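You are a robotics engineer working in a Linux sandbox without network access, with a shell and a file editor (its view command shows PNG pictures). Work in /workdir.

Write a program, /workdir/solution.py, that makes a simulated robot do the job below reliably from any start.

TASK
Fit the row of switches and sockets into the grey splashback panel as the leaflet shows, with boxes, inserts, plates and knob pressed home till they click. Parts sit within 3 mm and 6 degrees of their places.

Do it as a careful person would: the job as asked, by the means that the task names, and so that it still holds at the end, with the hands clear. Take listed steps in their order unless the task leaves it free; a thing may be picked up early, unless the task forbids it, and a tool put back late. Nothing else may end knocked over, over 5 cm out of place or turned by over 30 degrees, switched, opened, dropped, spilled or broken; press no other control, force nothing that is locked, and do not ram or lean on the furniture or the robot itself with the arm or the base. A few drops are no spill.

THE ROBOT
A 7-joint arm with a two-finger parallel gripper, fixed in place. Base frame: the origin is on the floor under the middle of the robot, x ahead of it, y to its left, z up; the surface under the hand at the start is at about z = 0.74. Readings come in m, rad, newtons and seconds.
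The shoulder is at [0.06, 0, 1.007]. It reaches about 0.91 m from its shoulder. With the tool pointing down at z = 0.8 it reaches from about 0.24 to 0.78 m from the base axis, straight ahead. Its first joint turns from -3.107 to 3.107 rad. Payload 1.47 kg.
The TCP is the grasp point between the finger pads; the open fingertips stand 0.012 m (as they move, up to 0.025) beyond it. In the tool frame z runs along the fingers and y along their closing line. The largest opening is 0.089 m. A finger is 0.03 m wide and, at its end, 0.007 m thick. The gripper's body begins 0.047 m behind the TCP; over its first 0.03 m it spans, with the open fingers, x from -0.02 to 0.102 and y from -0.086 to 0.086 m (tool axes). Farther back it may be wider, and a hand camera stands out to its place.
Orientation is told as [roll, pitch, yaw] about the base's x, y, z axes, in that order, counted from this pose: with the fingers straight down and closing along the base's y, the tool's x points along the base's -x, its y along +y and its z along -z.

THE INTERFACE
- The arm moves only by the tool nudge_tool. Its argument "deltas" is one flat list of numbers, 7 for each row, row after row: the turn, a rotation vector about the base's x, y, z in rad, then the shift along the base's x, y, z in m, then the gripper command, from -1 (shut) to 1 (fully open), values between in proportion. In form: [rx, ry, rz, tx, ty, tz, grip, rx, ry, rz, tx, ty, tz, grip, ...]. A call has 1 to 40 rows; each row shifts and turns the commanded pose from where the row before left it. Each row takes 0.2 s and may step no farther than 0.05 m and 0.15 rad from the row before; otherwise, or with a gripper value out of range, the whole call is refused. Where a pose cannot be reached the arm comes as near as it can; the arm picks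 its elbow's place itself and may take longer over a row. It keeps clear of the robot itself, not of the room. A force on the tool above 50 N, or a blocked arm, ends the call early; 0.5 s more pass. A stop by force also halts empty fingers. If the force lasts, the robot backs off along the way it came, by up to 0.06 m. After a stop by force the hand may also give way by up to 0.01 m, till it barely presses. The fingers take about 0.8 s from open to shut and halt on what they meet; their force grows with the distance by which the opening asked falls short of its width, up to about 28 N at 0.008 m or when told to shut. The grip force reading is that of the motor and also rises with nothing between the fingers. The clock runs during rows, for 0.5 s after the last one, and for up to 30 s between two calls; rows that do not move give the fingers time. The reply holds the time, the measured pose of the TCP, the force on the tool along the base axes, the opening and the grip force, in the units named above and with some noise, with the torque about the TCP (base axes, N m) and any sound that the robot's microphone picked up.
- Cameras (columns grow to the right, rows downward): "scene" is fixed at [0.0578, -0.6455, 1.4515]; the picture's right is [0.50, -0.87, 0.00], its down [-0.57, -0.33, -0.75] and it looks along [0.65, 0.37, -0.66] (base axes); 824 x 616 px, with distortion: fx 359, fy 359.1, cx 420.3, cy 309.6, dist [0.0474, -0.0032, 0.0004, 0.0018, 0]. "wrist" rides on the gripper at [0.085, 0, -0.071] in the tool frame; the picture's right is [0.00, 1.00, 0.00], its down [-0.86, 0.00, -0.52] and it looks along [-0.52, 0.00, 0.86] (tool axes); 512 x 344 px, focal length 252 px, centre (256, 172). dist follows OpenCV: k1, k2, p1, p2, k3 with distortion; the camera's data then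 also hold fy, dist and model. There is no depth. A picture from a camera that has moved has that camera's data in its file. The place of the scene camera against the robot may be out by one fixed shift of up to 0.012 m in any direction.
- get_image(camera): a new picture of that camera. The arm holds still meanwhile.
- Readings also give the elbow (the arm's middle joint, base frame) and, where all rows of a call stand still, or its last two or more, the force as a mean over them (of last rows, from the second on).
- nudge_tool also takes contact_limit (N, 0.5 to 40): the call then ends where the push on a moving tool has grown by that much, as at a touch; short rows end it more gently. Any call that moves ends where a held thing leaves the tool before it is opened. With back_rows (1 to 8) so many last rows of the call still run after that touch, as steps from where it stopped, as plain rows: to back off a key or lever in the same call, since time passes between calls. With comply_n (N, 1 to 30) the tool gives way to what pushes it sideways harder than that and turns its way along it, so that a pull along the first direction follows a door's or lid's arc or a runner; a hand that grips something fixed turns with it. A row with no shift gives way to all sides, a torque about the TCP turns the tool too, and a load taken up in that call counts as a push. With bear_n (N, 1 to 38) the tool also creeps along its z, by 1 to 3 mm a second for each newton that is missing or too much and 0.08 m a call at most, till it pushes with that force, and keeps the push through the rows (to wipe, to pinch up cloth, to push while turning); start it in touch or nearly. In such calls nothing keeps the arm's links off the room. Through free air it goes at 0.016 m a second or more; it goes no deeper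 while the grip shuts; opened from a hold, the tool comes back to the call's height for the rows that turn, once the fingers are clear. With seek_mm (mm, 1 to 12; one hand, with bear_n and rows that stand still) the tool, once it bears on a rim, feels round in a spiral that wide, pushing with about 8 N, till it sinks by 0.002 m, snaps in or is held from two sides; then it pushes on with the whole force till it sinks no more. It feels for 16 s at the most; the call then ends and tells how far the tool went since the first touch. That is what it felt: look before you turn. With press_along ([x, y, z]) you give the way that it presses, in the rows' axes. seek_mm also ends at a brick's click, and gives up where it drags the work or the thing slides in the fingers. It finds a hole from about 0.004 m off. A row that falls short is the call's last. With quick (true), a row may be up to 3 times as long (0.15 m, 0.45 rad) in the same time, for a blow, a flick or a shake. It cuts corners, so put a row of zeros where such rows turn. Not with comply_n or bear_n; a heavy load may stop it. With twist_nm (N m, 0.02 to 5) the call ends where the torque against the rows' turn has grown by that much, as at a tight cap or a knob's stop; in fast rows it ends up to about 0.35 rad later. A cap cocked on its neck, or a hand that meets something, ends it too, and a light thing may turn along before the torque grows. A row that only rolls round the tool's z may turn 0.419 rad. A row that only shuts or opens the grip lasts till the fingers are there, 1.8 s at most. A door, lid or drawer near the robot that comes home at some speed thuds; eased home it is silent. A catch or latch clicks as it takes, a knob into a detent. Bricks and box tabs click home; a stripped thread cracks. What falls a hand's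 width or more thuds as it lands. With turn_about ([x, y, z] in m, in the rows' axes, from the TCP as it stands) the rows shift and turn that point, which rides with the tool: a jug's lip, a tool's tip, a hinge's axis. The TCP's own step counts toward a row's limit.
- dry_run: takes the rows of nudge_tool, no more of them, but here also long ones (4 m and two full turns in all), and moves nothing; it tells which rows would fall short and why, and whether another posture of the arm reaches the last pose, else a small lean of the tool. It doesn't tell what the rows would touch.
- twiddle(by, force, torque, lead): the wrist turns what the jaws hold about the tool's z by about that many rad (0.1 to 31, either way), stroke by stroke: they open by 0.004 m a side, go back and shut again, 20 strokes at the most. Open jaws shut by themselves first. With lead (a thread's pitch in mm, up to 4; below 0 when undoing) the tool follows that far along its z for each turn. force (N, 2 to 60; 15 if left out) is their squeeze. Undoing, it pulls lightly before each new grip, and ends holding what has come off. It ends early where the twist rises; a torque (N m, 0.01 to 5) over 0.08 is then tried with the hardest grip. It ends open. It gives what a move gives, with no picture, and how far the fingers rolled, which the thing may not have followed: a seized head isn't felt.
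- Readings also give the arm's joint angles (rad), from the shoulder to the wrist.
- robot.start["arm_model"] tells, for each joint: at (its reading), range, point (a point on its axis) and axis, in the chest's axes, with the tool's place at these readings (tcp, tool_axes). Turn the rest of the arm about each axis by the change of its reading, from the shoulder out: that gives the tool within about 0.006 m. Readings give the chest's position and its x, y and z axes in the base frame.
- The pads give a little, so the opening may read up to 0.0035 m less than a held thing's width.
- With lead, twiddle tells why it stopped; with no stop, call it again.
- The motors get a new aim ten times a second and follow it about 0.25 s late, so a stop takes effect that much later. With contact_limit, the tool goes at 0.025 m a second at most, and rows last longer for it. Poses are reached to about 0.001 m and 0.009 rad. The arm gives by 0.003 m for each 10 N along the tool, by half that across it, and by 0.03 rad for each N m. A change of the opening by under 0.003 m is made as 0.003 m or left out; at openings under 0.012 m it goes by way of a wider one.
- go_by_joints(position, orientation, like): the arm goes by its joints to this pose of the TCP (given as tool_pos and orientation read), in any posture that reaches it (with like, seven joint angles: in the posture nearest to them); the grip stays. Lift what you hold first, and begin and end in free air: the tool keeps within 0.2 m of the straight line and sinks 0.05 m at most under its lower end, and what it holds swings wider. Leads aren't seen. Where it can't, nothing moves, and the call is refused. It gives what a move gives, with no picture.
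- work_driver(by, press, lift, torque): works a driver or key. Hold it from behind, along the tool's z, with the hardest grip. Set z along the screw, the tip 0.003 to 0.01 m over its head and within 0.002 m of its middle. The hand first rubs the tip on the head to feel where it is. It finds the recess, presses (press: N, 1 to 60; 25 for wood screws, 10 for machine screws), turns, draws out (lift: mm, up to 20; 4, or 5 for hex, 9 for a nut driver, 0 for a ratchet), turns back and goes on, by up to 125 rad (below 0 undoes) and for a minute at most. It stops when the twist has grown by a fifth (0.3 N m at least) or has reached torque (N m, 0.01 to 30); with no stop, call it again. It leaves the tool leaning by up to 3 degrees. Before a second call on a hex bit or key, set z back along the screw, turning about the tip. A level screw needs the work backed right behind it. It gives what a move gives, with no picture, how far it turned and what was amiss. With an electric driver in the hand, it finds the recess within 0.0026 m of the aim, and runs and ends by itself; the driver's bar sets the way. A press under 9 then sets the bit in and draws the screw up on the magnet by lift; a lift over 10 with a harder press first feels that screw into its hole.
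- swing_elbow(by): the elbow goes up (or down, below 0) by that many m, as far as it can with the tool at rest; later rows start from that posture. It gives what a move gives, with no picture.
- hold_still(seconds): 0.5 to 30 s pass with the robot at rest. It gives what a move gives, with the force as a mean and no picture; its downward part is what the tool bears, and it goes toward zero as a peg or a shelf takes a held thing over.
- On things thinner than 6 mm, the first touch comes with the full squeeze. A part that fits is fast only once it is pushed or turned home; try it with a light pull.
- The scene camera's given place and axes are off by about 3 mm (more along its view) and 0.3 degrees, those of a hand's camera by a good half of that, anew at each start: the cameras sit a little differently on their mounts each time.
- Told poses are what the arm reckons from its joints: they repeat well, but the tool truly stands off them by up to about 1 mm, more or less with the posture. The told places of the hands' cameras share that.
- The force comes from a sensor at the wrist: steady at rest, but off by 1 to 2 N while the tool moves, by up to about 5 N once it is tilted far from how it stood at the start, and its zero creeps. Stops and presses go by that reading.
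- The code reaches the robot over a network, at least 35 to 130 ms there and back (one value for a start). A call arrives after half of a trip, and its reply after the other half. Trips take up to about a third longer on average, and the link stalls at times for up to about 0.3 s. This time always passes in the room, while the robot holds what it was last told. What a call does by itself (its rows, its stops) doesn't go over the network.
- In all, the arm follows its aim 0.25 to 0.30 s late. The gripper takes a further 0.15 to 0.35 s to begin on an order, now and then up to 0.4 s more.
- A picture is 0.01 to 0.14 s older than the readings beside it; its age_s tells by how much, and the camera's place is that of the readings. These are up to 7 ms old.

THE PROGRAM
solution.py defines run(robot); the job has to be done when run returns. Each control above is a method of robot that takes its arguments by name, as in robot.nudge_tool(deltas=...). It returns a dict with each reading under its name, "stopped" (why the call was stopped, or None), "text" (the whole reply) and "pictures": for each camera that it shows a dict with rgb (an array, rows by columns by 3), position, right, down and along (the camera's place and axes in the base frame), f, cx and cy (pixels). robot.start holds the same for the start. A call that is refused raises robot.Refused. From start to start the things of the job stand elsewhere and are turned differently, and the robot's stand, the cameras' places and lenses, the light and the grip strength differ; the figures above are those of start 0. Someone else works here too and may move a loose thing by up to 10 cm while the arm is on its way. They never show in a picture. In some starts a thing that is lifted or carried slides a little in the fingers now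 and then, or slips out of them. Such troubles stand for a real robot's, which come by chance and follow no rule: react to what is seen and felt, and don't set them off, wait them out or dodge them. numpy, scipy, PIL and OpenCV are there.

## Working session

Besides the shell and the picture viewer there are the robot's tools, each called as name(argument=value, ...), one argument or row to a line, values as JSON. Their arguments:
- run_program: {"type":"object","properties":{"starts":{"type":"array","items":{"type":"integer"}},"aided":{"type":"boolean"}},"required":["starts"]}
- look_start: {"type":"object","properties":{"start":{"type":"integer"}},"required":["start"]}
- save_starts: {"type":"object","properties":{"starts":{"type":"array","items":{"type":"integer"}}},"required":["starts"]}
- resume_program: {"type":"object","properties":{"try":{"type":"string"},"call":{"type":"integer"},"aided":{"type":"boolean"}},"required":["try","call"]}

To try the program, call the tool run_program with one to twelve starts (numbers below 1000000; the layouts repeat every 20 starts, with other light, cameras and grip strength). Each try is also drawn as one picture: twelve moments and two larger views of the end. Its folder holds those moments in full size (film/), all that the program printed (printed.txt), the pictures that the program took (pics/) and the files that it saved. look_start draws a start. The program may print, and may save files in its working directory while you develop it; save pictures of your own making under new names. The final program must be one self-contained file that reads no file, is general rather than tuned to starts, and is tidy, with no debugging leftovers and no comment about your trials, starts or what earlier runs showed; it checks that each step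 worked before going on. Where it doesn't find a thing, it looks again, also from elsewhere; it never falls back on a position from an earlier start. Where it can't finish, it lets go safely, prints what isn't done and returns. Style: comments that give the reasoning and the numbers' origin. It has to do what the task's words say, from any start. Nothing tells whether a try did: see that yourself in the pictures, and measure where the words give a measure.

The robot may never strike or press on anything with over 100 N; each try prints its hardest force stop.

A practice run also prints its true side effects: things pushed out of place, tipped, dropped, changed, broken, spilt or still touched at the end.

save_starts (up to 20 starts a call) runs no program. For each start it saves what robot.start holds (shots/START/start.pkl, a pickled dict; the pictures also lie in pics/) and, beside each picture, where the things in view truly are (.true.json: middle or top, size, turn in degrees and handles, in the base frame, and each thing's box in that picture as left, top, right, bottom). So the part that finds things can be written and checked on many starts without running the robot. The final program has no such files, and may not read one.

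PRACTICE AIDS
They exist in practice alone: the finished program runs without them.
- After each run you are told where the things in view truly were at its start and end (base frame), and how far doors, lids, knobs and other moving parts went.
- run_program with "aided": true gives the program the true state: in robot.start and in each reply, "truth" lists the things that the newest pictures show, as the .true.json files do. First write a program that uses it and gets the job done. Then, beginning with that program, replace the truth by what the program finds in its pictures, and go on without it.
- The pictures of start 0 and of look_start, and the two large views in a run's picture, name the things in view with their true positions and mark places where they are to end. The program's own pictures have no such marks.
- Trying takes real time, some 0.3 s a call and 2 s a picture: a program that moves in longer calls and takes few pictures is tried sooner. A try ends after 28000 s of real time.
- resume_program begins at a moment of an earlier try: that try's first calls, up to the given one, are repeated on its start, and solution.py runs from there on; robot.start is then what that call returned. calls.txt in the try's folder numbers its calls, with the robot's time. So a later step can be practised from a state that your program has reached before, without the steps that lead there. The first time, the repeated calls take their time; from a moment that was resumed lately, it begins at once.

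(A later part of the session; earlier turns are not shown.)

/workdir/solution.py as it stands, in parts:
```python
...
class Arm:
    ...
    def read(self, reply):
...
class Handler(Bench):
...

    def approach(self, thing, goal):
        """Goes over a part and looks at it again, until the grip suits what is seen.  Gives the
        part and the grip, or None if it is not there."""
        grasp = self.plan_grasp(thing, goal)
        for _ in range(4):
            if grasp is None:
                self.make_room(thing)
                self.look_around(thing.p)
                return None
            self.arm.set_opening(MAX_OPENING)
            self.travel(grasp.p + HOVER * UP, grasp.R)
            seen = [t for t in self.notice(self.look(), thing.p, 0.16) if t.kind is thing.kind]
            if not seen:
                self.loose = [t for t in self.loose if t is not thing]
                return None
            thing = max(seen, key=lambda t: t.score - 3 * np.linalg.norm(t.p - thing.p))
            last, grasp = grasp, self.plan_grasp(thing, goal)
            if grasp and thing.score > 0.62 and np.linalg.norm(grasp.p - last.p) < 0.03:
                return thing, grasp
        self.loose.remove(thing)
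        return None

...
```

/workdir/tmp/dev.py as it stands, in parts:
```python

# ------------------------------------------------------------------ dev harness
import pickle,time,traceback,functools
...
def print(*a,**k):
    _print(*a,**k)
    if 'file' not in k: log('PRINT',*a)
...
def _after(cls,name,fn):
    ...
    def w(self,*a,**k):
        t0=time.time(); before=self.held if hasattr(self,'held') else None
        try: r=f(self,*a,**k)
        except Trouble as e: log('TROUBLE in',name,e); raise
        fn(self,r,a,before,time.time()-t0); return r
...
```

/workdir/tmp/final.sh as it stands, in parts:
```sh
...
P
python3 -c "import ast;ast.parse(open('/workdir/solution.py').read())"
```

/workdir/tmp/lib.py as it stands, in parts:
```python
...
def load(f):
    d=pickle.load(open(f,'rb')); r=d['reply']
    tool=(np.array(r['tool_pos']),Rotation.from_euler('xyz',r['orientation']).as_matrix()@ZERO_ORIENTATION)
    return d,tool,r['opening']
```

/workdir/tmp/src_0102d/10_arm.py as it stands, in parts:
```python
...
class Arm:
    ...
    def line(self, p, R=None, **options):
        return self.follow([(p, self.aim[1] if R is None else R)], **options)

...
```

run_program(
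  starts=[360,361,362,363,364,365,366,367,368,369],
)

```text
start 360: the program ran to its end; ended at 121 s after 55 calls; force stops 0; side effects: none; picture: runs/117_start360/film.png
truly, at the start (base frame, m): cover frame middle [0.384, 0.033, 0.746], turned -95.0 degrees; flush box middle [0.519, -0.008, 0.758], turned -122.0 degrees; flush box middle [0.516, 0.375, 0.758], turned 100.0 degrees; flush box middle [0.635, 0.045, 0.758], turned -59.0 degrees; flush box middle [0.413, 0.492, 0.758], turned -12.0 degrees; red light switch insert middle [0.446, -0.273, 0.758], turned -26.0 degrees; blue dimmer insert middle [0.547, -0.537, 0.766], turned -105.0 degrees; black socket insert middle [0.373, -0.502, 0.758], turned 64.0 degrees; green aerial insert middle [0.67, -0.36, 0.758], turned -58.0 degrees; rocker plate middle [0.627, -0.198, 0.748], turned -144.0 degrees; dimmer plate middle [0.603, 0.256, 0.746], turned -2.0 degrees; socket plate middle [0.336, -0.274, 0.748], turned 175.0 degrees; aerial plate middle [0.705, 0.352, 0.748], turned 26.0 degrees; dimmer knob middle [0.478, -0.458, 0.747], turned -111.0 degrees
truly, at the end (base frame, m): cover frame middle [0.384, 0.033, 0.746], turned -95.0 degrees; flush box middle [0.519, -0.008, 0.758], turned -122.0 degrees; flush box middle [0.516, 0.375, 0.758], turned 100.0 degrees; flush box middle [0.635, 0.045, 0.758], turned -59.0 degrees; flush box middle [0.413, 0.492, 0.758], turned -12.0 degrees; red light switch insert middle [0.446, -0.273, 0.758], turned -26.0 degrees; blue dimmer insert middle [0.547, -0.537, 0.766], turned -105.0 degrees; black socket insert middle [0.373, -0.502, 0.758], turned 64.0 degrees; green aerial insert middle [0.67, -0.36, 0.758], turned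 -58.0 degrees; rocker plate middle [0.627, -0.198, 0.748], turned -144.0 degrees; dimmer plate middle [0.603, 0.256, 0.746], turned -2.0 degrees; socket plate middle [0.336, -0.274, 0.748], turned 175.0 degrees; aerial plate middle [0.705, 0.352, 0.748], turned 26.0 degrees; dimmer knob middle [0.478, -0.458, 0.747], turned -111.0 degrees; leaflet middle [0.842, -0.033, 0.873], turned -98.0 degrees
a box lies under the board, and its flange is wider than the holes
Not fitted: box, box, box, box, red insert, blue insert, black insert, green insert, cover frame, rocker plate, dimmer plate, socket plate, aerial plate, knob

start 361: the program ran to its end; ended at 756 s after 406 calls; force stops 0; side effects: none; picture: runs/117_start361/film.png
truly, at the start (base frame, m): cover frame middle [0.412, 0.21, 0.746], turned -49.0 degrees; flush box middle [0.472, 0.493, 0.758], turned 139.0 degrees; flush box middle [0.121, 0.448, 0.758], turned 28.0 degrees; flush box middle [0.286, 0.511, 0.758], turned -76.0 degrees; flush box middle [0.166, 0.556, 0.758], turned 8.0 degrees; red light switch insert middle [0.594, 0.368, 0.758], turned 33.0 degrees; blue dimmer insert middle [0.552, 0.053, 0.766], turned -146.0 degrees; black socket insert middle [0.661, 0.156, 0.758], turned 3.0 degrees; green aerial insert middle [0.683, -0.056, 0.758], turned -44.0 degrees; rocker plate middle [0.719, 0.268, 0.748], turned 106.0 degrees; dimmer plate middle [0.36, 0.602, 0.746], turned -25.0 degrees; socket plate middle [0.901, 0.075, 0.748], turned -131.0 degrees; aerial plate middle [0.273, 0.679, 0.748], turned -81.0 degrees; dimmer knob middle [0.749, -0.119, 0.747], turned 155.0 degrees
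truly, at the end (base frame, m): cover frame middle [0.487, 0.317, 0.803], turned -45.0 degrees; rocker plate middle [0.411, 0.392, 0.812], turned -45.0 degrees; dimmer plate middle [0.461, 0.342, 0.81], turned -45.0 degrees; socket plate middle [0.512, 0.292, 0.812], turned -45.0 degrees; aerial plate middle [0.562, 0.241, 0.812], turned -45.0 degrees; dimmer knob middle [0.461, 0.342, 0.824], turned -151.0 degrees; leaflet middle [0.636, 0.58, 0.873], turned -47.0 degrees
the socket plate has slipped out of the fingers
All parts are fitted.

start 362: the program ran to its end; ended at 744 s after 397 calls; force stops 0; side effects: none; picture: runs/117_start362/film.png
truly, at the start (base frame, m): cover frame middle [0.377, 0.16, 0.746], turned -39.0 degrees; flush box middle [0.219, 0.317, 0.758], turned -40.0 degrees; flush box middle [0.117, 0.376, 0.758], turned -49.0 degrees; flush box middle [0.264, 0.405, 0.758], turned 141.0 degrees; flush box middle [0.176, 0.46, 0.758], turned -25.0 degrees; red light switch insert middle [0.541, -0.053, 0.758], turned 103.0 degrees; blue dimmer insert middle [0.769, -0.045, 0.766], turned 70.0 degrees; black socket insert middle [0.651, 0.287, 0.758], turned 133.0 degrees; green aerial insert middle [0.704, -0.144, 0.758], turned 64.0 degrees; rocker plate middle [0.677, 0.022, 0.748], turned 154.0 degrees; dimmer plate middle [0.258, 0.684, 0.746], turned -119.0 degrees; socket plate middle [0.609, 0.127, 0.748], turned 0.0 degrees; aerial plate middle [0.263, 0.563, 0.748], turned -65.0 degrees; dimmer knob middle [0.718, 0.127, 0.747], turned 150.0 degrees
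truly, at the end (base frame, m): cover frame middle [0.451, 0.282, 0.803], turned -45.0 degrees; rocker plate middle [0.376, 0.357, 0.812], turned -45.0 degrees; dimmer plate middle [0.426, 0.307, 0.81], turned -135.0 degrees; socket plate middle [0.476, 0.256, 0.812], turned -45.0 degrees; aerial plate middle [0.526, 0.206, 0.812], turned -45.0 degrees; dimmer knob middle [0.426, 0.307, 0.824], turned -175.0 degrees; leaflet middle [0.69, 0.492, 0.873], turned -42.0 degrees
All parts are fitted.

start 363: the program ran to its end; ended at 801 s after 415 calls; force stops 0; side effects: none; picture: runs/117_start363/film.png
truly, at the start (base frame, m): cover frame middle [0.306, 0.281, 0.746], turned -47.0 degrees; flush box middle [0.141, 0.434, 0.758], turned -90.0 degrees; flush box middle [0.002, 0.585, 0.758], turned 70.0 degrees; flush box middle [0.466, 0.51, 0.758], turned 39.0 degrees; flush box middle [0.241, 0.59, 0.758], turned -12.0 degrees; red light switch insert middle [0.662, -0.072, 0.758], turned 21.0 degrees; blue dimmer insert middle [0.508, 0.109, 0.766], turned -76.0 degrees; black socket insert middle [0.64, 0.169, 0.758], turned 170.0 degrees; green aerial insert middle [0.588, 0.03, 0.758], turned -33.0 degrees; rocker plate middle [0.641, 0.336, 0.748], turned 172.0 degrees; dimmer plate middle [0.389, 0.571, 0.746], turned 13.0 degrees; socket plate middle [0.788, 0.319, 0.748], turned -166.0 degrees; aerial plate middle [0.332, 0.661, 0.748], turned 28.0 degrees; dimmer knob middle [0.727, 0.012, 0.747], turned -178.0 degrees
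truly, at the end (base frame, m): cover frame middle [0.451, 0.352, 0.803], turned -45.0 degrees; red light switch insert middle [0.376, 0.427, 0.793], turned 135.0 degrees; rocker plate middle [0.376, 0.427, 0.812], turned -45.0 degrees; dimmer plate middle [0.426, 0.377, 0.81], turned -45.0 degrees; socket plate middle [0.476, 0.327, 0.812], turned 135.0 degrees; aerial plate middle [0.526, 0.277, 0.812], turned -45.0 degrees; dimmer knob middle [0.426, 0.377, 0.824], turned -135.0 degrees; leaflet middle [0.619, 0.603, 0.873], turned -49.0 degrees
the red insert has slipped out of the fingers
the fingers met something on their way to the cover frame
All parts are fitted.

start 364: the program ran to its end; ended at 807 s after 430 calls; force stops 0; side effects: none; picture: runs/117_start364/film.png
truly, at the start (base frame, m): cover frame middle [0.309, 0.232, 0.746], turned -44.0 degrees; flush box middle [0.431, 0.452, 0.758], turned 41.0 degrees; flush box middle [0.006, 0.522, 0.758], turned 167.0 degrees; flush box middle [0.228, 0.567, 0.758], turned -75.0 degrees; flush box middle [0.103, 0.44, 0.758], turned 126.0 degrees; red light switch insert middle [0.478, 0.082, 0.758], turned -19.0 degrees; blue dimmer insert middle [0.524, 0.37, 0.766], turned -62.0 degrees; black socket insert middle [0.749, 0.044, 0.758], turned 39.0 degrees; green aerial insert middle [0.536, -0.021, 0.758], turned -94.0 degrees; rocker plate middle [0.644, 0.102, 0.748], turned -32.0 degrees; dimmer plate middle [0.379, 0.545, 0.746], turned -37.0 degrees; socket plate middle [0.7, 0.187, 0.748], turned -150.0 degrees; aerial plate middle [0.179, 0.691, 0.748], turned -104.0 degrees; dimmer knob middle [0.545, 0.235, 0.747], turned -118.0 degrees
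truly, at the end (base frame, m): cover frame middle [0.38, 0.352, 0.803], turned -45.0 degrees; green aerial insert middle [0.456, 0.277, 0.793], turned -45.0 degrees; rocker plate middle [0.305, 0.427, 0.812], turned -45.0 degrees; dimmer plate middle [0.355, 0.377, 0.81], turned -45.0 degrees; socket plate middle [0.406, 0.327, 0.812], turned -45.0 degrees; aerial plate middle [0.456, 0.277, 0.812], turned 135.0 degrees; dimmer knob middle [0.355, 0.377, 0.824], turned -27.0 degrees; leaflet middle [0.545, 0.644, 0.873], turned -47.0 degrees
All parts are fitted.

start 365: the program ran to its end; ended at 933 s after 506 calls; force stops 0; side effects: none; picture: runs/117_start365/film.png
truly, at the start (base frame, m): cover frame middle [0.272, 0.281, 0.746], turned -45.0 degrees; flush box middle [0.057, 0.448, 0.758], turned -92.0 degrees; flush box middle [-0.036, 0.537, 0.758], turned -30.0 degrees; flush box middle [0.416, 0.482, 0.758], turned 136.0 degrees; flush box middle [0.245, 0.546, 0.758], turned -124.0 degrees; red light switch insert middle [0.554, 0.338, 0.758], turned 143.0 degrees; blue dimmer insert middle [0.418, 0.081, 0.766], turned -77.0 degrees; black socket insert middle [0.6, 0.209, 0.758], turned -175.0 degrees; green aerial insert middle [0.496, -0.021, 0.758], turned 69.0 degrees; rocker plate middle [0.735, 0.283, 0.748], turned -133.0 degrees; dimmer plate middle [0.052, 0.635, 0.746], turned -119.0 degrees; socket plate middle [0.749, 0.107, 0.748], turned -151.0 degrees; aerial plate middle [0.213, 0.788, 0.748], turned 4.0 degrees; dimmer knob middle [0.562, 0.038, 0.747], turned -160.0 degrees
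truly, at the end (base frame, m): cover frame middle [0.38, 0.352, 0.803], turned -45.0 degrees; green aerial insert middle [0.456, 0.277, 0.793], turned 135.0 degrees; rocker plate middle [0.305, 0.427, 0.812], turned -45.0 degrees; dimmer plate middle [0.355, 0.377, 0.81], turned 45.0 degrees; socket plate middle [0.406, 0.327, 0.812], turned -45.0 degrees; aerial plate middle [0.456, 0.277, 0.812], turned -45.0 degrees; dimmer knob middle [0.355, 0.377, 0.824], turned -120.0 degrees; leaflet middle [0.61, 0.592, 0.873], turned -48.0 degrees
the blue insert has slipped out of the fingers
the dimmer plate has slipped out of the fingers
the upturned dimmer plate has slipped out of the fingers
the dimmer plate has slipped out of the fingers
All parts are fitted.

start 366: the program ran to its end; ended at 701 s after 313 calls; force stops 0; side effects: row socket on the floor; picture: runs/117_start366/film.png
truly, at the start (base frame, m): cover frame middle [0.399, 0.234, 0.746], turned -49.0 degrees; flush box middle [0.192, 0.384, 0.758], turned -128.0 degrees; flush box middle [0.077, 0.542, 0.758], turned 150.0 degrees; flush box middle [0.168, 0.591, 0.758], turned 35.0 degrees; flush box middle [0.277, 0.619, 0.758], turned -140.0 degrees; red light switch insert middle [0.622, 0.406, 0.758], turned -164.0 degrees; blue dimmer insert middle [0.597, 0.056, 0.766], turned -124.0 degrees; black socket insert middle [0.645, 0.156, 0.758], turned 150.0 degrees; green aerial insert middle [0.696, -0.003, 0.758], turned -27.0 degrees; rocker plate middle [0.838, 0.084, 0.748], turned -105.0 degrees; dimmer plate middle [0.37, 0.515, 0.746], turned -120.0 degrees; socket plate middle [0.748, 0.19, 0.748], turned -54.0 degrees; aerial plate middle [0.243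, 0.467, 0.748], turned 5.0 degrees; dimmer knob middle [0.777, -0.096, 0.747], turned -150.0 degrees
truly, at the end (base frame, m): cover frame middle [0.399, 0.234, 0.746], turned -49.0 degrees; flush box middle [0.512, 0.292, 0.78], turned 1.0 degrees; flush box middle [0.562, 0.241, 0.78], turned -166.0 degrees; red light switch insert middle [0.411, 0.392, 0.793], turned 135.0 degrees; blue dimmer insert middle [0.461, 0.342, 0.801], turned -44.0 degrees; green aerial insert middle [0.696, -0.003, 0.758], turned -27.0 degrees; rocker plate middle [0.838, 0.084, 0.748], turned -105.0 degrees; dimmer plate middle [0.37, 0.515, 0.746], turned -120.0 degrees; socket plate middle [0.748, 0.19, 0.748], turned -54.0 degrees; aerial plate middle [0.243, 0.467, 0.748], turned 5.0 degrees; dimmer knob middle [0.777, -0.096, 0.747], turned -150.0 degrees
the black insert has slipped out of the fingers
the black insert is not to be found
Not fitted: black insert, green insert, cover frame, rocker plate, dimmer plate, socket plate, aerial plate, knob

start 367: the program ran to its end; ended at 798 s after 425 calls; force stops 0; side effects: none; picture: runs/117_start367/film.png
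truly, at the start (base frame, m): cover frame middle [0.437, 0.261, 0.746], turned -48.0 degrees; flush box middle [0.201, 0.443, 0.758], turned -41.0 degrees; flush box middle [0.267, 0.655, 0.758], turned 41.0 degrees; flush box middle [0.497, 0.542, 0.758], turned 49.0 degrees; flush box middle [0.077, 0.603, 0.758], turned 168.0 degrees; red light switch insert middle [0.668, 0.212, 0.758], turned 147.0 degrees; blue dimmer insert middle [0.604, 0.095, 0.766], turned -147.0 degrees; black socket insert middle [0.825, 0.268, 0.758], turned 72.0 degrees; green aerial insert middle [0.856, 0.09, 0.758], turned -105.0 degrees; rocker plate middle [0.726, 0.109, 0.748], turned -18.0 degrees; dimmer plate middle [0.421, 0.655, 0.746], turned -97.0 degrees; socket plate middle [0.789, -0.069, 0.748], turned 4.0 degrees; aerial plate middle [0.279, 0.516, 0.748], turned 3.0 degrees; dimmer knob middle [0.732, 0.005, 0.747], turned -44.0 degrees
truly, at the end (base frame, m): cover frame middle [0.486, 0.388, 0.803], turned -45.0 degrees; rocker plate middle [0.411, 0.463, 0.812], turned -45.0 degrees; dimmer plate middle [0.461, 0.413, 0.81], turned -135.0 degrees; socket plate middle [0.512, 0.362, 0.812], turned 135.0 degrees; aerial plate middle [0.562, 0.312, 0.812], turned -45.0 degrees; dimmer knob middle [0.461, 0.413, 0.824], turned 1.0 degrees; leaflet middle [0.659, 0.666, 0.873], turned -46.0 degrees
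All parts are fitted.

start 368: the program ran to its end; ended at 704 s after 388 calls; force stops 0; side effects: none; picture: runs/117_start368/film.png
truly, at the start (base frame, m): cover frame middle [0.293, 0.235, 0.746], turned -43.0 degrees; flush box middle [0.076, 0.43, 0.758], turned 96.0 degrees; flush box middle [-0.004, 0.699, 0.758], turned -171.0 degrees; flush box middle [0.247, 0.543, 0.758], turned -151.0 degrees; flush box middle [0.376, 0.506, 0.758], turned -139.0 degrees; red light switch insert middle [0.5, 0.156, 0.758], turned -47.0 degrees; blue dimmer insert middle [0.539, -0.046, 0.766], turned 19.0 degrees; black socket insert middle [0.689, -0.018, 0.758], turned -130.0 degrees; green aerial insert middle [0.729, 0.157, 0.758], turned 82.0 degrees; rocker plate middle [0.481, 0.044, 0.748], turned 105.0 degrees; dimmer plate middle [0.322, 0.618, 0.746], turned -141.0 degrees; socket plate middle [0.637, 0.271, 0.748], turned -144.0 degrees; aerial plate middle [0.173, 0.626, 0.748], turned -33.0 degrees; dimmer knob middle [0.637, 0.125, 0.747], turned -105.0 degrees; leaflet middle [0.641, 0.509, 0.873], turned -48.0 degrees
truly, at the end (base frame, m): cover frame middle [0.381, 0.352, 0.803], turned -45.0 degrees; rocker plate middle [0.305, 0.427, 0.812], turned -45.0 degrees; dimmer plate middle [0.355, 0.377, 0.81], turned -135.0 degrees; socket plate middle [0.406, 0.327, 0.812], turned -45.0 degrees; aerial plate middle [0.456, 0.277, 0.812], turned -45.0 degrees; dimmer knob middle [0.355, 0.377, 0.824], turned -71.0 degrees; leaflet middle [0.641, 0.509, 0.873], turned -48.0 degrees
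All parts are fitted.

start 369: the program ran to its end; ended at 828 s after 458 calls; force stops 0; side effects: none; picture: runs/117_start369/film.png
truly, at the start (base frame, m): cover frame middle [0.277, 0.226, 0.746], turned -50.0 degrees; flush box middle [0.122, 0.393, 0.758], turned -62.0 degrees; flush box middle [0.181, 0.537, 0.758], turned 121.0 degrees; flush box middle [0.291, 0.766, 0.758], turned -124.0 degrees; flush box middle [0.104, 0.777, 0.758], turned 35.0 degrees; red light switch insert middle [0.523, 0.202, 0.758], turned -119.0 degrees; blue dimmer insert middle [0.623, 0.121, 0.766], turned -132.0 degrees; black socket insert middle [0.747, 0.167, 0.758], turned 109.0 degrees; green aerial insert middle [0.451, 0.055, 0.758], turned -38.0 degrees; rocker plate middle [0.488, 0.457, 0.748], turned -116.0 degrees; dimmer plate middle [0.347, 0.578, 0.746], turned -22.0 degrees; socket plate middle [0.588, 0.33, 0.748], turned 160.0 degrees; aerial plate middle [0.14, 0.662, 0.748], turned 91.0 degrees; dimmer knob middle [0.562, 0.042, 0.747], turned 18.0 degrees
truly, at the end (base frame, m): cover frame middle [0.345, 0.387, 0.803], turned -45.0 degrees; red light switch insert middle [0.27, 0.463, 0.793], turned -45.0 degrees; rocker plate middle [0.27, 0.463, 0.812], turned -45.0 degrees; dimmer plate middle [0.32, 0.413, 0.81], turned -45.0 degrees; socket plate middle [0.37, 0.362, 0.812], turned 134.0 degrees; aerial plate middle [0.42, 0.312, 0.812], turned 135.0 degrees; dimmer knob middle [0.32, 0.413, 0.824], turned 59.0 degrees; leaflet middle [0.55, 0.639, 0.873], turned -47.0 degrees
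the red insert has slipped out of the fingers
the fingers did not take the blue insert as they should
All parts are fitted.
```

View /workdir/runs/117_start366/film.png

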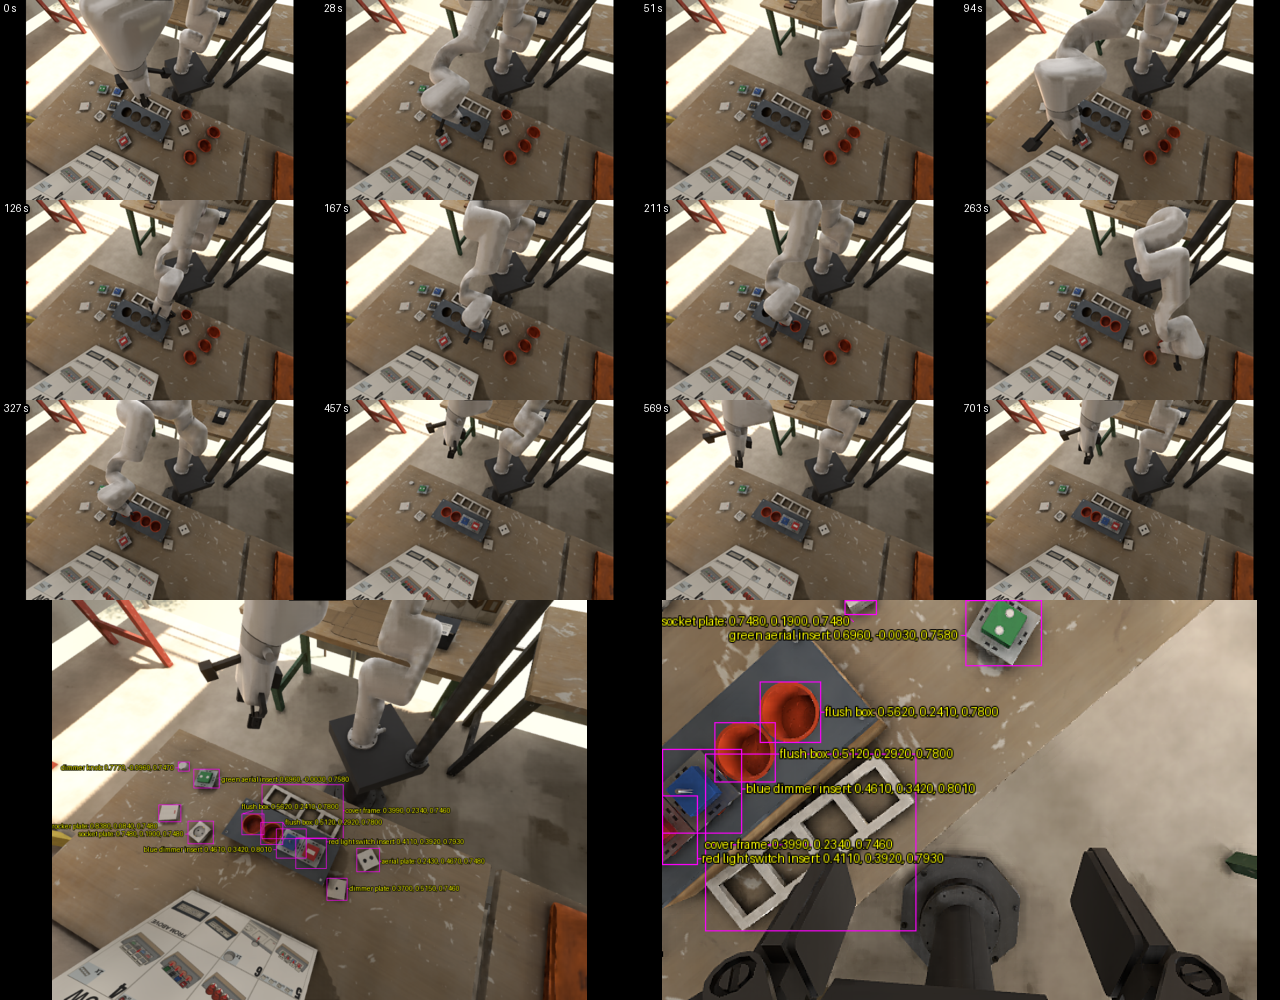

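```bash
cd /workdir && python3 - <<'P'
import glob,json
d='runs/117_start366'
calls=[l.split() for l in open(d+'/calls.txt') if 'get_image' in l]
pics=sorted(glob.glob(d+'/pics/*_wrist.png'))[1:]
for c,p in list(zip(calls,pics))[30:46]:
    j=json.load(open(p[:-4]+'.json')); print(c[0],c[1],p.split('/')[-1][:3],[round(x,3) for x in j['position']])
P
sed -n 196,222p runs/117_start366/calls.txt | tr '\n' ';'; echo; grep -h "DROP at" runs/*/log.txt | wc -l; grep -n "DROP" src/*.py
```

```text
139 296.6 171 [0.303, 0.699, 0.926]
156 336.5 190 [0.598, 0.487, 0.951]
162 352.0 197 [0.393, 0.373, 0.961]
178 378.0 214 [0.667, 0.007, 0.951]
184 392.8 221 [0.443, 0.324, 0.962]
201 419.1 239 [0.718, 0.111, 0.951]
211 439.8 250 [0.313, 0.272, 1.141]
213 442.3 252 [0.495, 0.249, 1.141]
215 444.6 254 [0.422, 0.079, 1.141]
217 456.9 257 [0.46, -0.002, 1.142]
219 462.4 259 [0.327, 0.297, 1.142]
221 467.8 261 [0.016, 0.398, 1.142]
223 472.4 263 [-0.0, 0.558, 1.142]
225 477.2 265 [0.232, 0.534, 1.142]
227 481.7 268 [0.435, 0.416, 1.142]
229 486.5 270 [0.572, 0.227, 1.142]
196 412.1 s nudge_tool;197 413.3 s nudge_tool;198 414.2 s nudge_tool;199 415.8 s nudge_tool;200 419.1 s nudge_tool;201 419.1 s get_image;202 421.4 s nudge_tool;203 422.8 s nudge_tool;204 425.8 s nudge_tool;205 427.6 s nudge_tool;206 431.0 s nudge_tool;207 432.6 s nudge_tool;208 433.5 s nudge_tool;209 435.3 s nudge_tool;210 439.7 s nudge_tool;211 439.8 s get_image;212 442.1 s nudge_tool;213 442.3 s get_image;214 444.5 s nudge_tool;215 444.6 s get_image;216 456.6 s nudge_tool;217 456.9 s get_image;218 462.3 s nudge_tool;219 462.4 s get_image;220 467.7 s nudge_tool;221 467.8 s get_image;222 472.4 s nudge_tool;
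98
src/40_bench.py:106:        log('DROP at', self.panel.local(thing.p) * 1e3)
```

```bash
cd /workdir && python3 - <<'P'
import glob,re,os
for f in sorted(glob.glob('runs/*/log.txt')):
    L=open(f).read().split('\n'); tg=None; part=None
    src=open(os.path.dirname(f)+'/solution.py').read()
    forced='_FORCE' in src or '_drop' in src.lower().split('dev harness')[-1]
    for i,l in enumerate(L):
        m=re.match(r'\[(\d+)\|(\d+)\]',l)
        if not m: continue
        if '  grip ' in l: tg=int(m[2])
        if 'DROP at' in l:
            nxt=[x for x in L[i:i+4] if 'TROUBLE' in x]
            res=[x for x in L[i:i+40] if 'rescue' in x or 'approach' in x][:1]
            print(f.split('/')[1],'F' if forced else ' ','dt',tg and int(m[2])-tg,l.split('DROP at')[1],(nxt[0].split('TROUBLE in')[1][:42] if nxt else ''),'|',re.sub(r'np\.float64|\s+',' ',res[0].split(']',1)[1])[:75] if res else '')
P
```

```text
024_start124   dt 8  [-79.9  -6.7  64. ] true-est [-26.9   5.8 -42.5] yaw 0.0 tilt 0  |  approach #23 box score 1.00 true-est [-0.8 -0.3 -0.5] yaw 0.0 tilt 0 r 0.5
024_start126   dt 10  [-22.5  89.7  66.1] true-est [  7.1  34.7 -66.2] yaw 53.4 tilt 0  |  approach #28 red insert score 0.98 true-est [-1.3 -0.9 -0.1] yaw 0.6 tilt 
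038_start144   dt 7  [193.6 -90.6  69. ] true-est [ 38.1   2.2 -69.2] yaw 18.8 tilt 0  |  approach #26 red insert score 1.00 true-est [-0.5 0.5 -0.2] yaw -0.3 tilt 
038_start144   dt 9  [429.1  49.   45.1] true-est [ 32.3   8.  -45.3] yaw -6.5 tilt 0  |  approach #32 black insert score 0.85 true-est [-0.2 0.8 -0.2] yaw 0.2 tilt
038_start146   dt 7  [152.3 -75.9  71.2] true-est [ 307.3  156.2 -813.1] yaw 44.0 tilt 0  | 
038_start147   dt 9  [248.6  -3.8  59.2] true-est [ 44.   -6.5 -58.2] yaw 0.2 tilt 0  |  approach #39 rocker plate score 1.00 true-est [ 0.7 -0.6 1. ] yaw 0.2 tilt
038_start152   dt 7  [305.6  87.   45.2] true-est [ 15.9  40.  -45.1] yaw -1.5 tilt 0  |  approach #34 green insert score 0.95 true-est [-1.5 0.3 0.1] yaw -0.4 tilt
038_start152   dt 8  [290.  104.1  45. ] true-est [ 28.6  22.9 -44.9] yaw 7.9 tilt 0  |  approach #36 green insert score 1.00 true-est [-1. -0.2 0.1] yaw 0.6 tilt 
038_start155   dt 8  [ 188.4 -133.3   60.9] true-est [ 22.7 -33.3 -61.3] yaw 0.0 tilt 0  |  approach #28 blue insert score 1.00 true-est [-0.4 0.1 -0.4] yaw -0.2 tilt
082_start213   dt 13  [ -0.3 -89.4 100.4] no truth  |  approach cover frame NOT THERE
093_start213   dt 4  [ -35.6 -128.9   84.1]  measure_held the cover frame has slipped  | 
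100_start230   dt 11  [-106.5   -0.9   62.3]  lower_in the red insert has slipped out o |  rescue red insert ('red insert', 0.91, array([-106.8, -0. , 36.4]),  (0.29
100_start230   dt 5  [256.4  48.6  50.7]  measure_held the rocker plate has slipped |  rescue rocker plate None
100_start231   dt 7  [ 0.5  0.8 74. ]  lower_in the cover frame has slipped out  |  rescue cover frame ('cover frame', 0.96, array([-1.9, 4. , 60.9]),  (3.437
102_start222   dt 9  [ 201.7 -109.6   68.2]  measure_held the red insert has slipped o |  rescue red insert None
102_start222   dt 8  [270.3  22.8  53.3]  measure_held the blue insert has slipped  |  rescue blue insert ('blue insert', 0.91, array([288.1, 19.7, -0.4]),  (0.1
102_start222   dt 8  [87.7 39.2 70.4]  measure_held the black insert has slipped |  rescue black insert None
102_start222   dt 14  [106.3  -0.6  82.5]  lower_in the green insert has slipped out |  rescue green insert ('green insert', 0.92, array([106.4, -0.1, 37. ]),  (1
102_start222   dt 9  [ 0.5  0.1 98.4]  lower_in the cover frame has slipped out  |  rescue cover frame ('cover frame', 0.95, array([ 1.5, -19.3, 65. ]),  (11.
102_start222   dt 7  [287.   -7.3  44.8]  measure_held the rocker plate has slipped |  rescue rocker plate None
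102_start222   dt 15  [-35.3 -17.4  98.9]  lower_in the dimmer plate has slipped out |  rescue dimmer plate ('upturned dimmer plate',  (0.88), array([ 36. , -111.
102_start222   dt 10  [ 35.6 -90.6 100.4]  measure_held the socket plate has slipped |  rescue socket plate ('upturned socket plate', 0.89, array([ -16.7, -125.6,
102_start222   dt 14  [106.2   0.7  91.2]  lower_in the aerial plate has slipped out |  rescue aerial plate ('aerial plate', 0.92, array([ 94.2, -34. , 70.2]),  (
102_start222   dt 10  [136.8  36.   90.7]  measure_held the knob has slipped out of  |  rescue knob ('knob', 0.84, array([144.5, 48.9, 64.2]),  (9.058565012294443
102_start224   dt 10  [-78.2 -72.2  89.4]  measure_held the red insert has slipped o |  rescue red insert None
102_start225   dt 8  [30.2 59.2 71.4]  measure_held the red insert has slipped o |  rescue red insert ('red insert', 0.91, array([41.6, 66.4, 56.5]),  (0.1738
102_start225   dt 7  [ 153.5 -126.    68.3]  measure_held the blue insert has slipped  |  rescue blue insert None
102_start225   dt 7  [202.2  34.5  71.1]  measure_held the black insert has slipped |  rescue black insert ('black insert', 0.97, array([202.5, 39.1, 15. ]),  (3
102_start225   dt 11  [106.7   0.6  82.6]  lower_in the green insert has slipped out |  rescue green insert ('green insert', 1.0, array([102.8, -0. , 46.5]),  (17
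102_start225   dt 6  [  0.2 -89.6  99.7]  measure_held the cover frame has slipped  |  rescue cover frame None
102_start227   dt 8  [176.7   5.8  71.2]  measure_held the red insert has slipped o |  rescue red insert None
102_start227   dt 8  [ 235.6 -101.8   69.2]  measure_held the blue insert has slipped  |  rescue blue insert None
102_start227   dt 11  [35.3 -0.8 98.6]  lower_in the black insert has slipped out |  rescue black insert None
103_start244   dt 7  [153.7 -75.4  71.4]  measure_held the red insert has slipped o |  rescue red insert ('red insert', 0.92, array([ 199. , -107.3, 6.3]),  (14.
103_start244   dt 11  [-35.7 -17.5  84. ]  lower_in the blue insert has slipped out  |  rescue blue insert ('blue insert', 0.93, array([-35.6, -27.3, 59.1]),  (0.
103_start244   dt 8  [346.7   1.5  44.5]  measure_held the black insert has slipped |  rescue black insert ('black insert', 0.94, array([363.6, -44.6, -0.3]),  (
103_start244   dt 12  [106.7 -18.8  81.9]  lower_in the green insert has slipped out |  rescue green insert ('green insert', 0.95, array([106.7, -0.3, 36.3]),  (0
103_start244   dt 7  [ -0.1 -89.6  99.2]  measure_held the cover frame has slipped  |  rescue cover frame ('upturned cover frame', 0.84, array([ 7.3, -155.8, 0.3
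103_start245   dt 8  [31.2 59.2 70. ]  measure_held the red insert has slipped o |  rescue red insert None
103_start245   dt 7  [ 153.8 -124.9   68.7]  measure_held the blue insert has slipped  |  rescue blue insert ('blue insert', 0.94, array([ 135.6, -128. , 7. ]),  (1
103_start245   dt 8  [159.8  15.3  84.5]  measure_held the black insert has slipped |  rescue black insert ('black insert', 0.96, array([233.8, -4.2, -0.6]),  (0
103_start245   dt 8  [ 281.1 -139.2   43.7]  measure_held the green insert has slipped |  rescue green insert None
103_start245   dt 7  [  0.2 -89.9 100.3]  measure_held the cover frame has slipped  |  rescue cover frame ('cover frame', 0.83, array([ -3.7, -160.5, -1.9]),  (3
103_start247   dt 14  [-106.1   -0.    60.7]  lower_in the red insert has slipped out o |  rescue red insert ('red insert', 0.95, array([-105.6, -0.5, 36.4]),  (0.33
103_start247   dt 9  [ 87.9 -77.8  70.4]  measure_held the blue insert has slipped  |  rescue blue insert None
103_start249   dt 8  [198.9   1.9  70.3]  measure_held the red insert has slipped o |  rescue red insert None
103_start249   dt 14  [-35.   -0.6  61.1]  lower_in the blue insert has slipped out  |  rescue blue insert ('blue insert', 0.95, array([-35.4, 0.1, 36.3]),  (0.72
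103_start249   dt 14  [ 34.1 -18.1  97.9]  lower_in the black insert has slipped out |  rescue black insert ('upturned black insert', 0.25, array([-35.6, -34.7, 3
103_start249   dt 8  [ 222.  -114.9   68.5]  measure_held the green insert has slipped |  rescue green insert None
103_start249   dt 10  [ 0.9  0.9 98.5]  lower_in the cover frame has slipped out  |  rescue cover frame ('cover frame', 0.94, array([ 0. , -12.7, 64.7]),  (11.
103_start249   dt 7  [-12.7  84.9  99.3]  measure_held the rocker plate has slipped |  rescue rocker plate ('upturned rocker plate', 1.0, array([-17.9, 127.5, -0
103_start249   dt 7  [-85.7  33.5  99.2]  measure_held the dimmer plate has slipped |  rescue dimmer plate ('upturned dimmer plate',  (0.89), array([-118.4, 175.
103_start249   dt 8  [141.7  68.6  83.4]  measure_held the socket plate has slipped |  rescue socket plate ('upturned socket plate', 1.0, array([180.7, 162.4, 0.
103_start249   dt 14  [107.1 -17.5  90.4]  lower_in the aerial plate has slipped out |  rescue aerial plate ('upturned aerial plate', 0.97, array([ 102.6, -123.2,
103_start249   dt 9  [117.9 -37.2  90.9]  measure_held the knob has slipped out of  |  rescue knob ('knob', 0.97, array([ 139.2, -123.2, 1.6]),  (1.3274250472434
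105_start264   dt 7  [169.4 -84.7  68.9]  measure_held the red insert has slipped o |  rescue red insert ('red insert', 0.9, array([203. , -54.3, 13.8]),  (32.26
105_start264   dt 5  [128.3 -45.6  90.1]  measure_held the red insert has slipped o |  rescue red insert ('red insert', 0.9, array([160.3, -35.4, 56.7]),  (0.320
105_start264   dt 10  [210.   12.8  70.7]  measure_held the black insert has slipped |  rescue black insert ('black insert', 0.99, array([219.3, 38.2, 9. ]),  (19
105_start264   dt 9  [ 137.9 -105.4   87. ]  measure_held the green insert has slipped |  rescue green insert ('green insert', 0.96, array([ 135.9, -117.1, 11. ]), 
105_start264   dt 7  [  -0.7 -116.3   98.9]  measure_held the cover frame has slipped  |  rescue cover frame ('cover frame', 0.96, array([ -0.3, -115.3, 0. ]),  (1.
105_start264   dt 4  [   0.6 -116.2  100.2]  measure_held the cover frame has slipped  |  rescue cover frame ('cover frame', 0.96, array([ 2.8, -114.9, 0. ]),  (8.5
105_start264   dt 8  [269.1  27.9  43.8]  measure_held the rocker plate has slipped |  rescue rocker plate ('rocker plate', 0.88, array([279.3, 27.6, 0. ]),  (1.
105_start264   dt 12  [-36.  -17.3  98.3]  lower_in the dimmer plate has slipped out |  rescue dimmer plate ('upturned dimmer plate', 0.93, array([ 52.6, -147. , 
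105_start264   dt 8  [237.2  71.2  53.4]  measure_held the socket plate has slipped |  rescue socket plate None
105_start264   dt 8  [-287.4  100.6   43.6]  measure_held the aerial plate has slipped |  rescue aerial plate None
105_start265   dt 8  [32.7 57.4 69.9]  measure_held the red insert has slipped o |  rescue red insert ('red insert', 0.95, array([41.9, 65.8, 56.6]),  (0.1487
105_start265   dt 11  [-36.4  -0.5  82.1]  lower_in the blue insert has slipped out  |  rescue blue insert ('blue insert', 0.98, array([-35.6, -0.2, 36.1]),  (0.6
105_start265   dt 9  [ 54.4 -84.3  98.9]  measure_held the black insert has slipped |  rescue black insert None
105_start265   dt 12  [107.3 -37.7  82.2]  lower_in the green insert has slipped out |  rescue green insert None
105_start267   dt 10  [ 18.1 -34.8  71. ]  measure_held the red insert has slipped o |  rescue red insert ('red insert', 0.92, array([ 44.2, -22.7, 59.3]),  (1.31
105_start267   dt 7  [ 215.6 -100.2   69.4]  measure_held the blue insert has slipped  |  rescue blue insert ('blue insert', 0.92, array([ 217.3, -116.5, 6.9]),  (1
105_start267   dt 4  [306.8 121.   44.6]  set_down the black insert has slipped out |  rescue black insert None
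105_start267   dt 4  [294.4 107.9  45. ]  set_down the black insert has slipped out |  rescue black insert ('black insert', 0.89, array([316.5, 99.8, 0. ]),  (1.
105_start267   dt 12  [ 35.1 -18.6  98.7]  lower_in the black insert has slipped out |  rescue black insert None
105_start269   dt 7  [161.3  -0.9  70.7]  measure_held the red insert has slipped o |  rescue red insert None
105_start269   dt 14  [-36.  -18.4  83.6]  lower_in the blue insert has slipped out  |  rescue blue insert ('blue insert', 0.98, array([-38. , -32.8, 58.8]),  (5.
105_start269   dt 14  [ 34.7 -36.8  98.2]  lower_in the black insert has slipped out |  rescue black insert ('black insert', 0.41, array([ 43.8, -100.7, 11.5]),  
105_start269   dt 9  [ 124.4 -109.6   90.4]  measure_held the green insert has slipped |  rescue green insert ('green insert', 0.9, array([ 90.7, -113.5, 0. ]),  (8
105_start269   dt 7  [  -0.1 -116.4   99.5]  measure_held the cover frame has slipped  |  rescue cover frame ('cover frame', 0.97, array([ 2.1, -115.8, 0. ]),  (1.2
105_start269   dt 13  [-107.4   -0.4   99. ]  lower_in the rocker plate has slipped out |  rescue rocker plate ('rocker plate', 0.99, array([-105.1, -21.5, 71.4]),  
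105_start269   dt 7  [-86.2  26.8  97.9]  measure_held the dimmer plate has slipped |  rescue dimmer plate ('upturned dimmer plate', 0.88, array([-102.3, 149. , 
105_start269   dt 8  [140.3  65.9  82.8]  measure_held the socket plate has slipped |  rescue socket plate ('upturned socket plate', 0.68, array([182. , 132.3, 0
105_start269   dt 8  [-139.1   42.    90.6]  measure_held the aerial plate has slipped |  rescue aerial plate ('aerial plate',  (0.36), array([-183.1, -22.2, 62.9])
106_start302   dt 5  [78.8  5.4 69.8]  measure_held the black insert has slipped |  rescue black insert ('black insert', 0.9, array([97.1, 33.6, 58.3]),  (4.4
106_start302   dt 4  [ 67.2 -32.2  86.9]  measure_held the black insert has slipped |  rescue black insert ('black insert', 0.91, array([106.9, -1.1, 35. ]),  (0
106_start302   dt 10  [-106.4 -102.7   99.7]  measure_held the rocker plate has slipped |  rescue rocker plate ('rocker plate', 0.93, array([-135.5, -147.4, 0. ]),  
106_start305   dt 4  [   0.  -115.7  100.1]  measure_held the cover frame has slipped  |  rescue cover frame ('cover frame', 0.93, array([ 0.9, -117. , 0. ]),  (8.5
106_start305   dt 5  [-391.5  160.1   45. ]  set_down the aerial plate has slipped out |  rescue aerial plate ('aerial plate', 1.0, array([-429.8, 191.8, 0. ]),  (1
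106_start308   dt 38  [36.7  0.3 55.3]  |  approach #31 box score 0.98 no truth r 0.70 lean 0.00 twist 0.00 open 24 u
106_start308   dt 7  [192.4 -29.6  71. ]  measure_held the black insert has slipped |  rescue black insert ('black insert', 0.98, array([205.3, -32.5, 13.8]),  (
108_start311   dt 4  [290.8 126.   44.9]  measure_held the black insert has slipped |  rescue black insert None
108_start311   dt 5  [232.6 101.2  69.4]  measure_held the black insert has slipped |  rescue black insert None
108_start315   dt 5  [ 169.1 -129.7   68.6]  measure_held the blue insert has slipped  |  rescue blue insert None
108_start315   dt 5  [-78.5  15.   98.9]  measure_held the rocker plate has slipped |  rescue rocker plate ('rocker plate', 0.96, array([-52., 124., 0.]),  (8.53
108_start318   dt 6  [269.8 -30.6  54.4]  measure_held the black insert has slipped |  rescue black insert ('black insert', 0.83, array([282. , -60.5, 0. ]),  (0
108_start318   dt 8  [ -36.2 -102.1   99.7]  measure_held the dimmer plate has slipped |  rescue dimmer plate ('upturned dimmer plate',  (0.94), array([ -95.4, -176
113_start357   dt 125  [-198.1    6.8   81.6]  set_down the rocker plate has slipped out | 
114_start357   dt 5  [304.7 136.   44.2]  measure_held the rocker plate has slipped | 
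```

```bash
cd /workdir && python3 - <<'P'
import json,numpy as np,glob
from PIL import Image
# orthophoto of the bench round the panel from a survey picture, to read off the front edge
import cv2
out=[]
for d,pan,yaw in (('runs/117_start366',(0.4865,0.317),-45),('runs/110_start357',(0.518,0.08),-90),('runs/110_start355',(0.618,-0.07),-90),('runs/110_start359',(0.31,0.423),-45)):
    a=np.radians(yaw); ex=np.array([np.cos(a),np.sin(a),0]); ey=np.array([-np.sin(a),np.cos(a),0])
    X,Y=np.meshgrid(np.arange(-0.6,0.6,0.002),np.arange(0.35,-0.3,-0.002))
    P=np.array([*pan,0.74])+X[...,None]*ex+Y[...,None]*ey
    acc=np.zeros(P.shape,np.uint8); best=np.full(X.shape,1e9)
    for p in sorted(glob.glob(d+'/pics/*_wrist.png'))[8:21]:
        j=json.load(open(p[:-4]+'.json')); im=np.array(Image.open(p).convert('RGB'))
        q=(P-np.array(j['position']))@np.array([j['right'],j['down'],j['along']]).T
        u=j['cx']+j['f']*q[...,0]/q[...,2]; v=j['cy']+j['f']*q[...,1]/q[...,2]
        ok=(q[...,2]>0)&(u>2)&(u<509)&(v>2)&(v<225); c=np.hypot(u-256,v-140); take=ok&(c<best)
        r=cv2.remap(im,u.astype(np.float32),v.astype(np.float32),cv2.INTER_LINEAR); acc[take]=r[take]; best[take]=c[take]
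    for y in (-0.11,-0.2,0.11): cv2.line(acc,(0,int((0.35-y)/0.002)),(600,int((0.35-y)/0.002)),(255,255,0),1)
    out.append(acc)
Image.fromarray(np.vstack([np.hstack(out[:2]),np.hstack(out[2:])])).save('tmp/pp.png')
P
```

```text
(no output)
```

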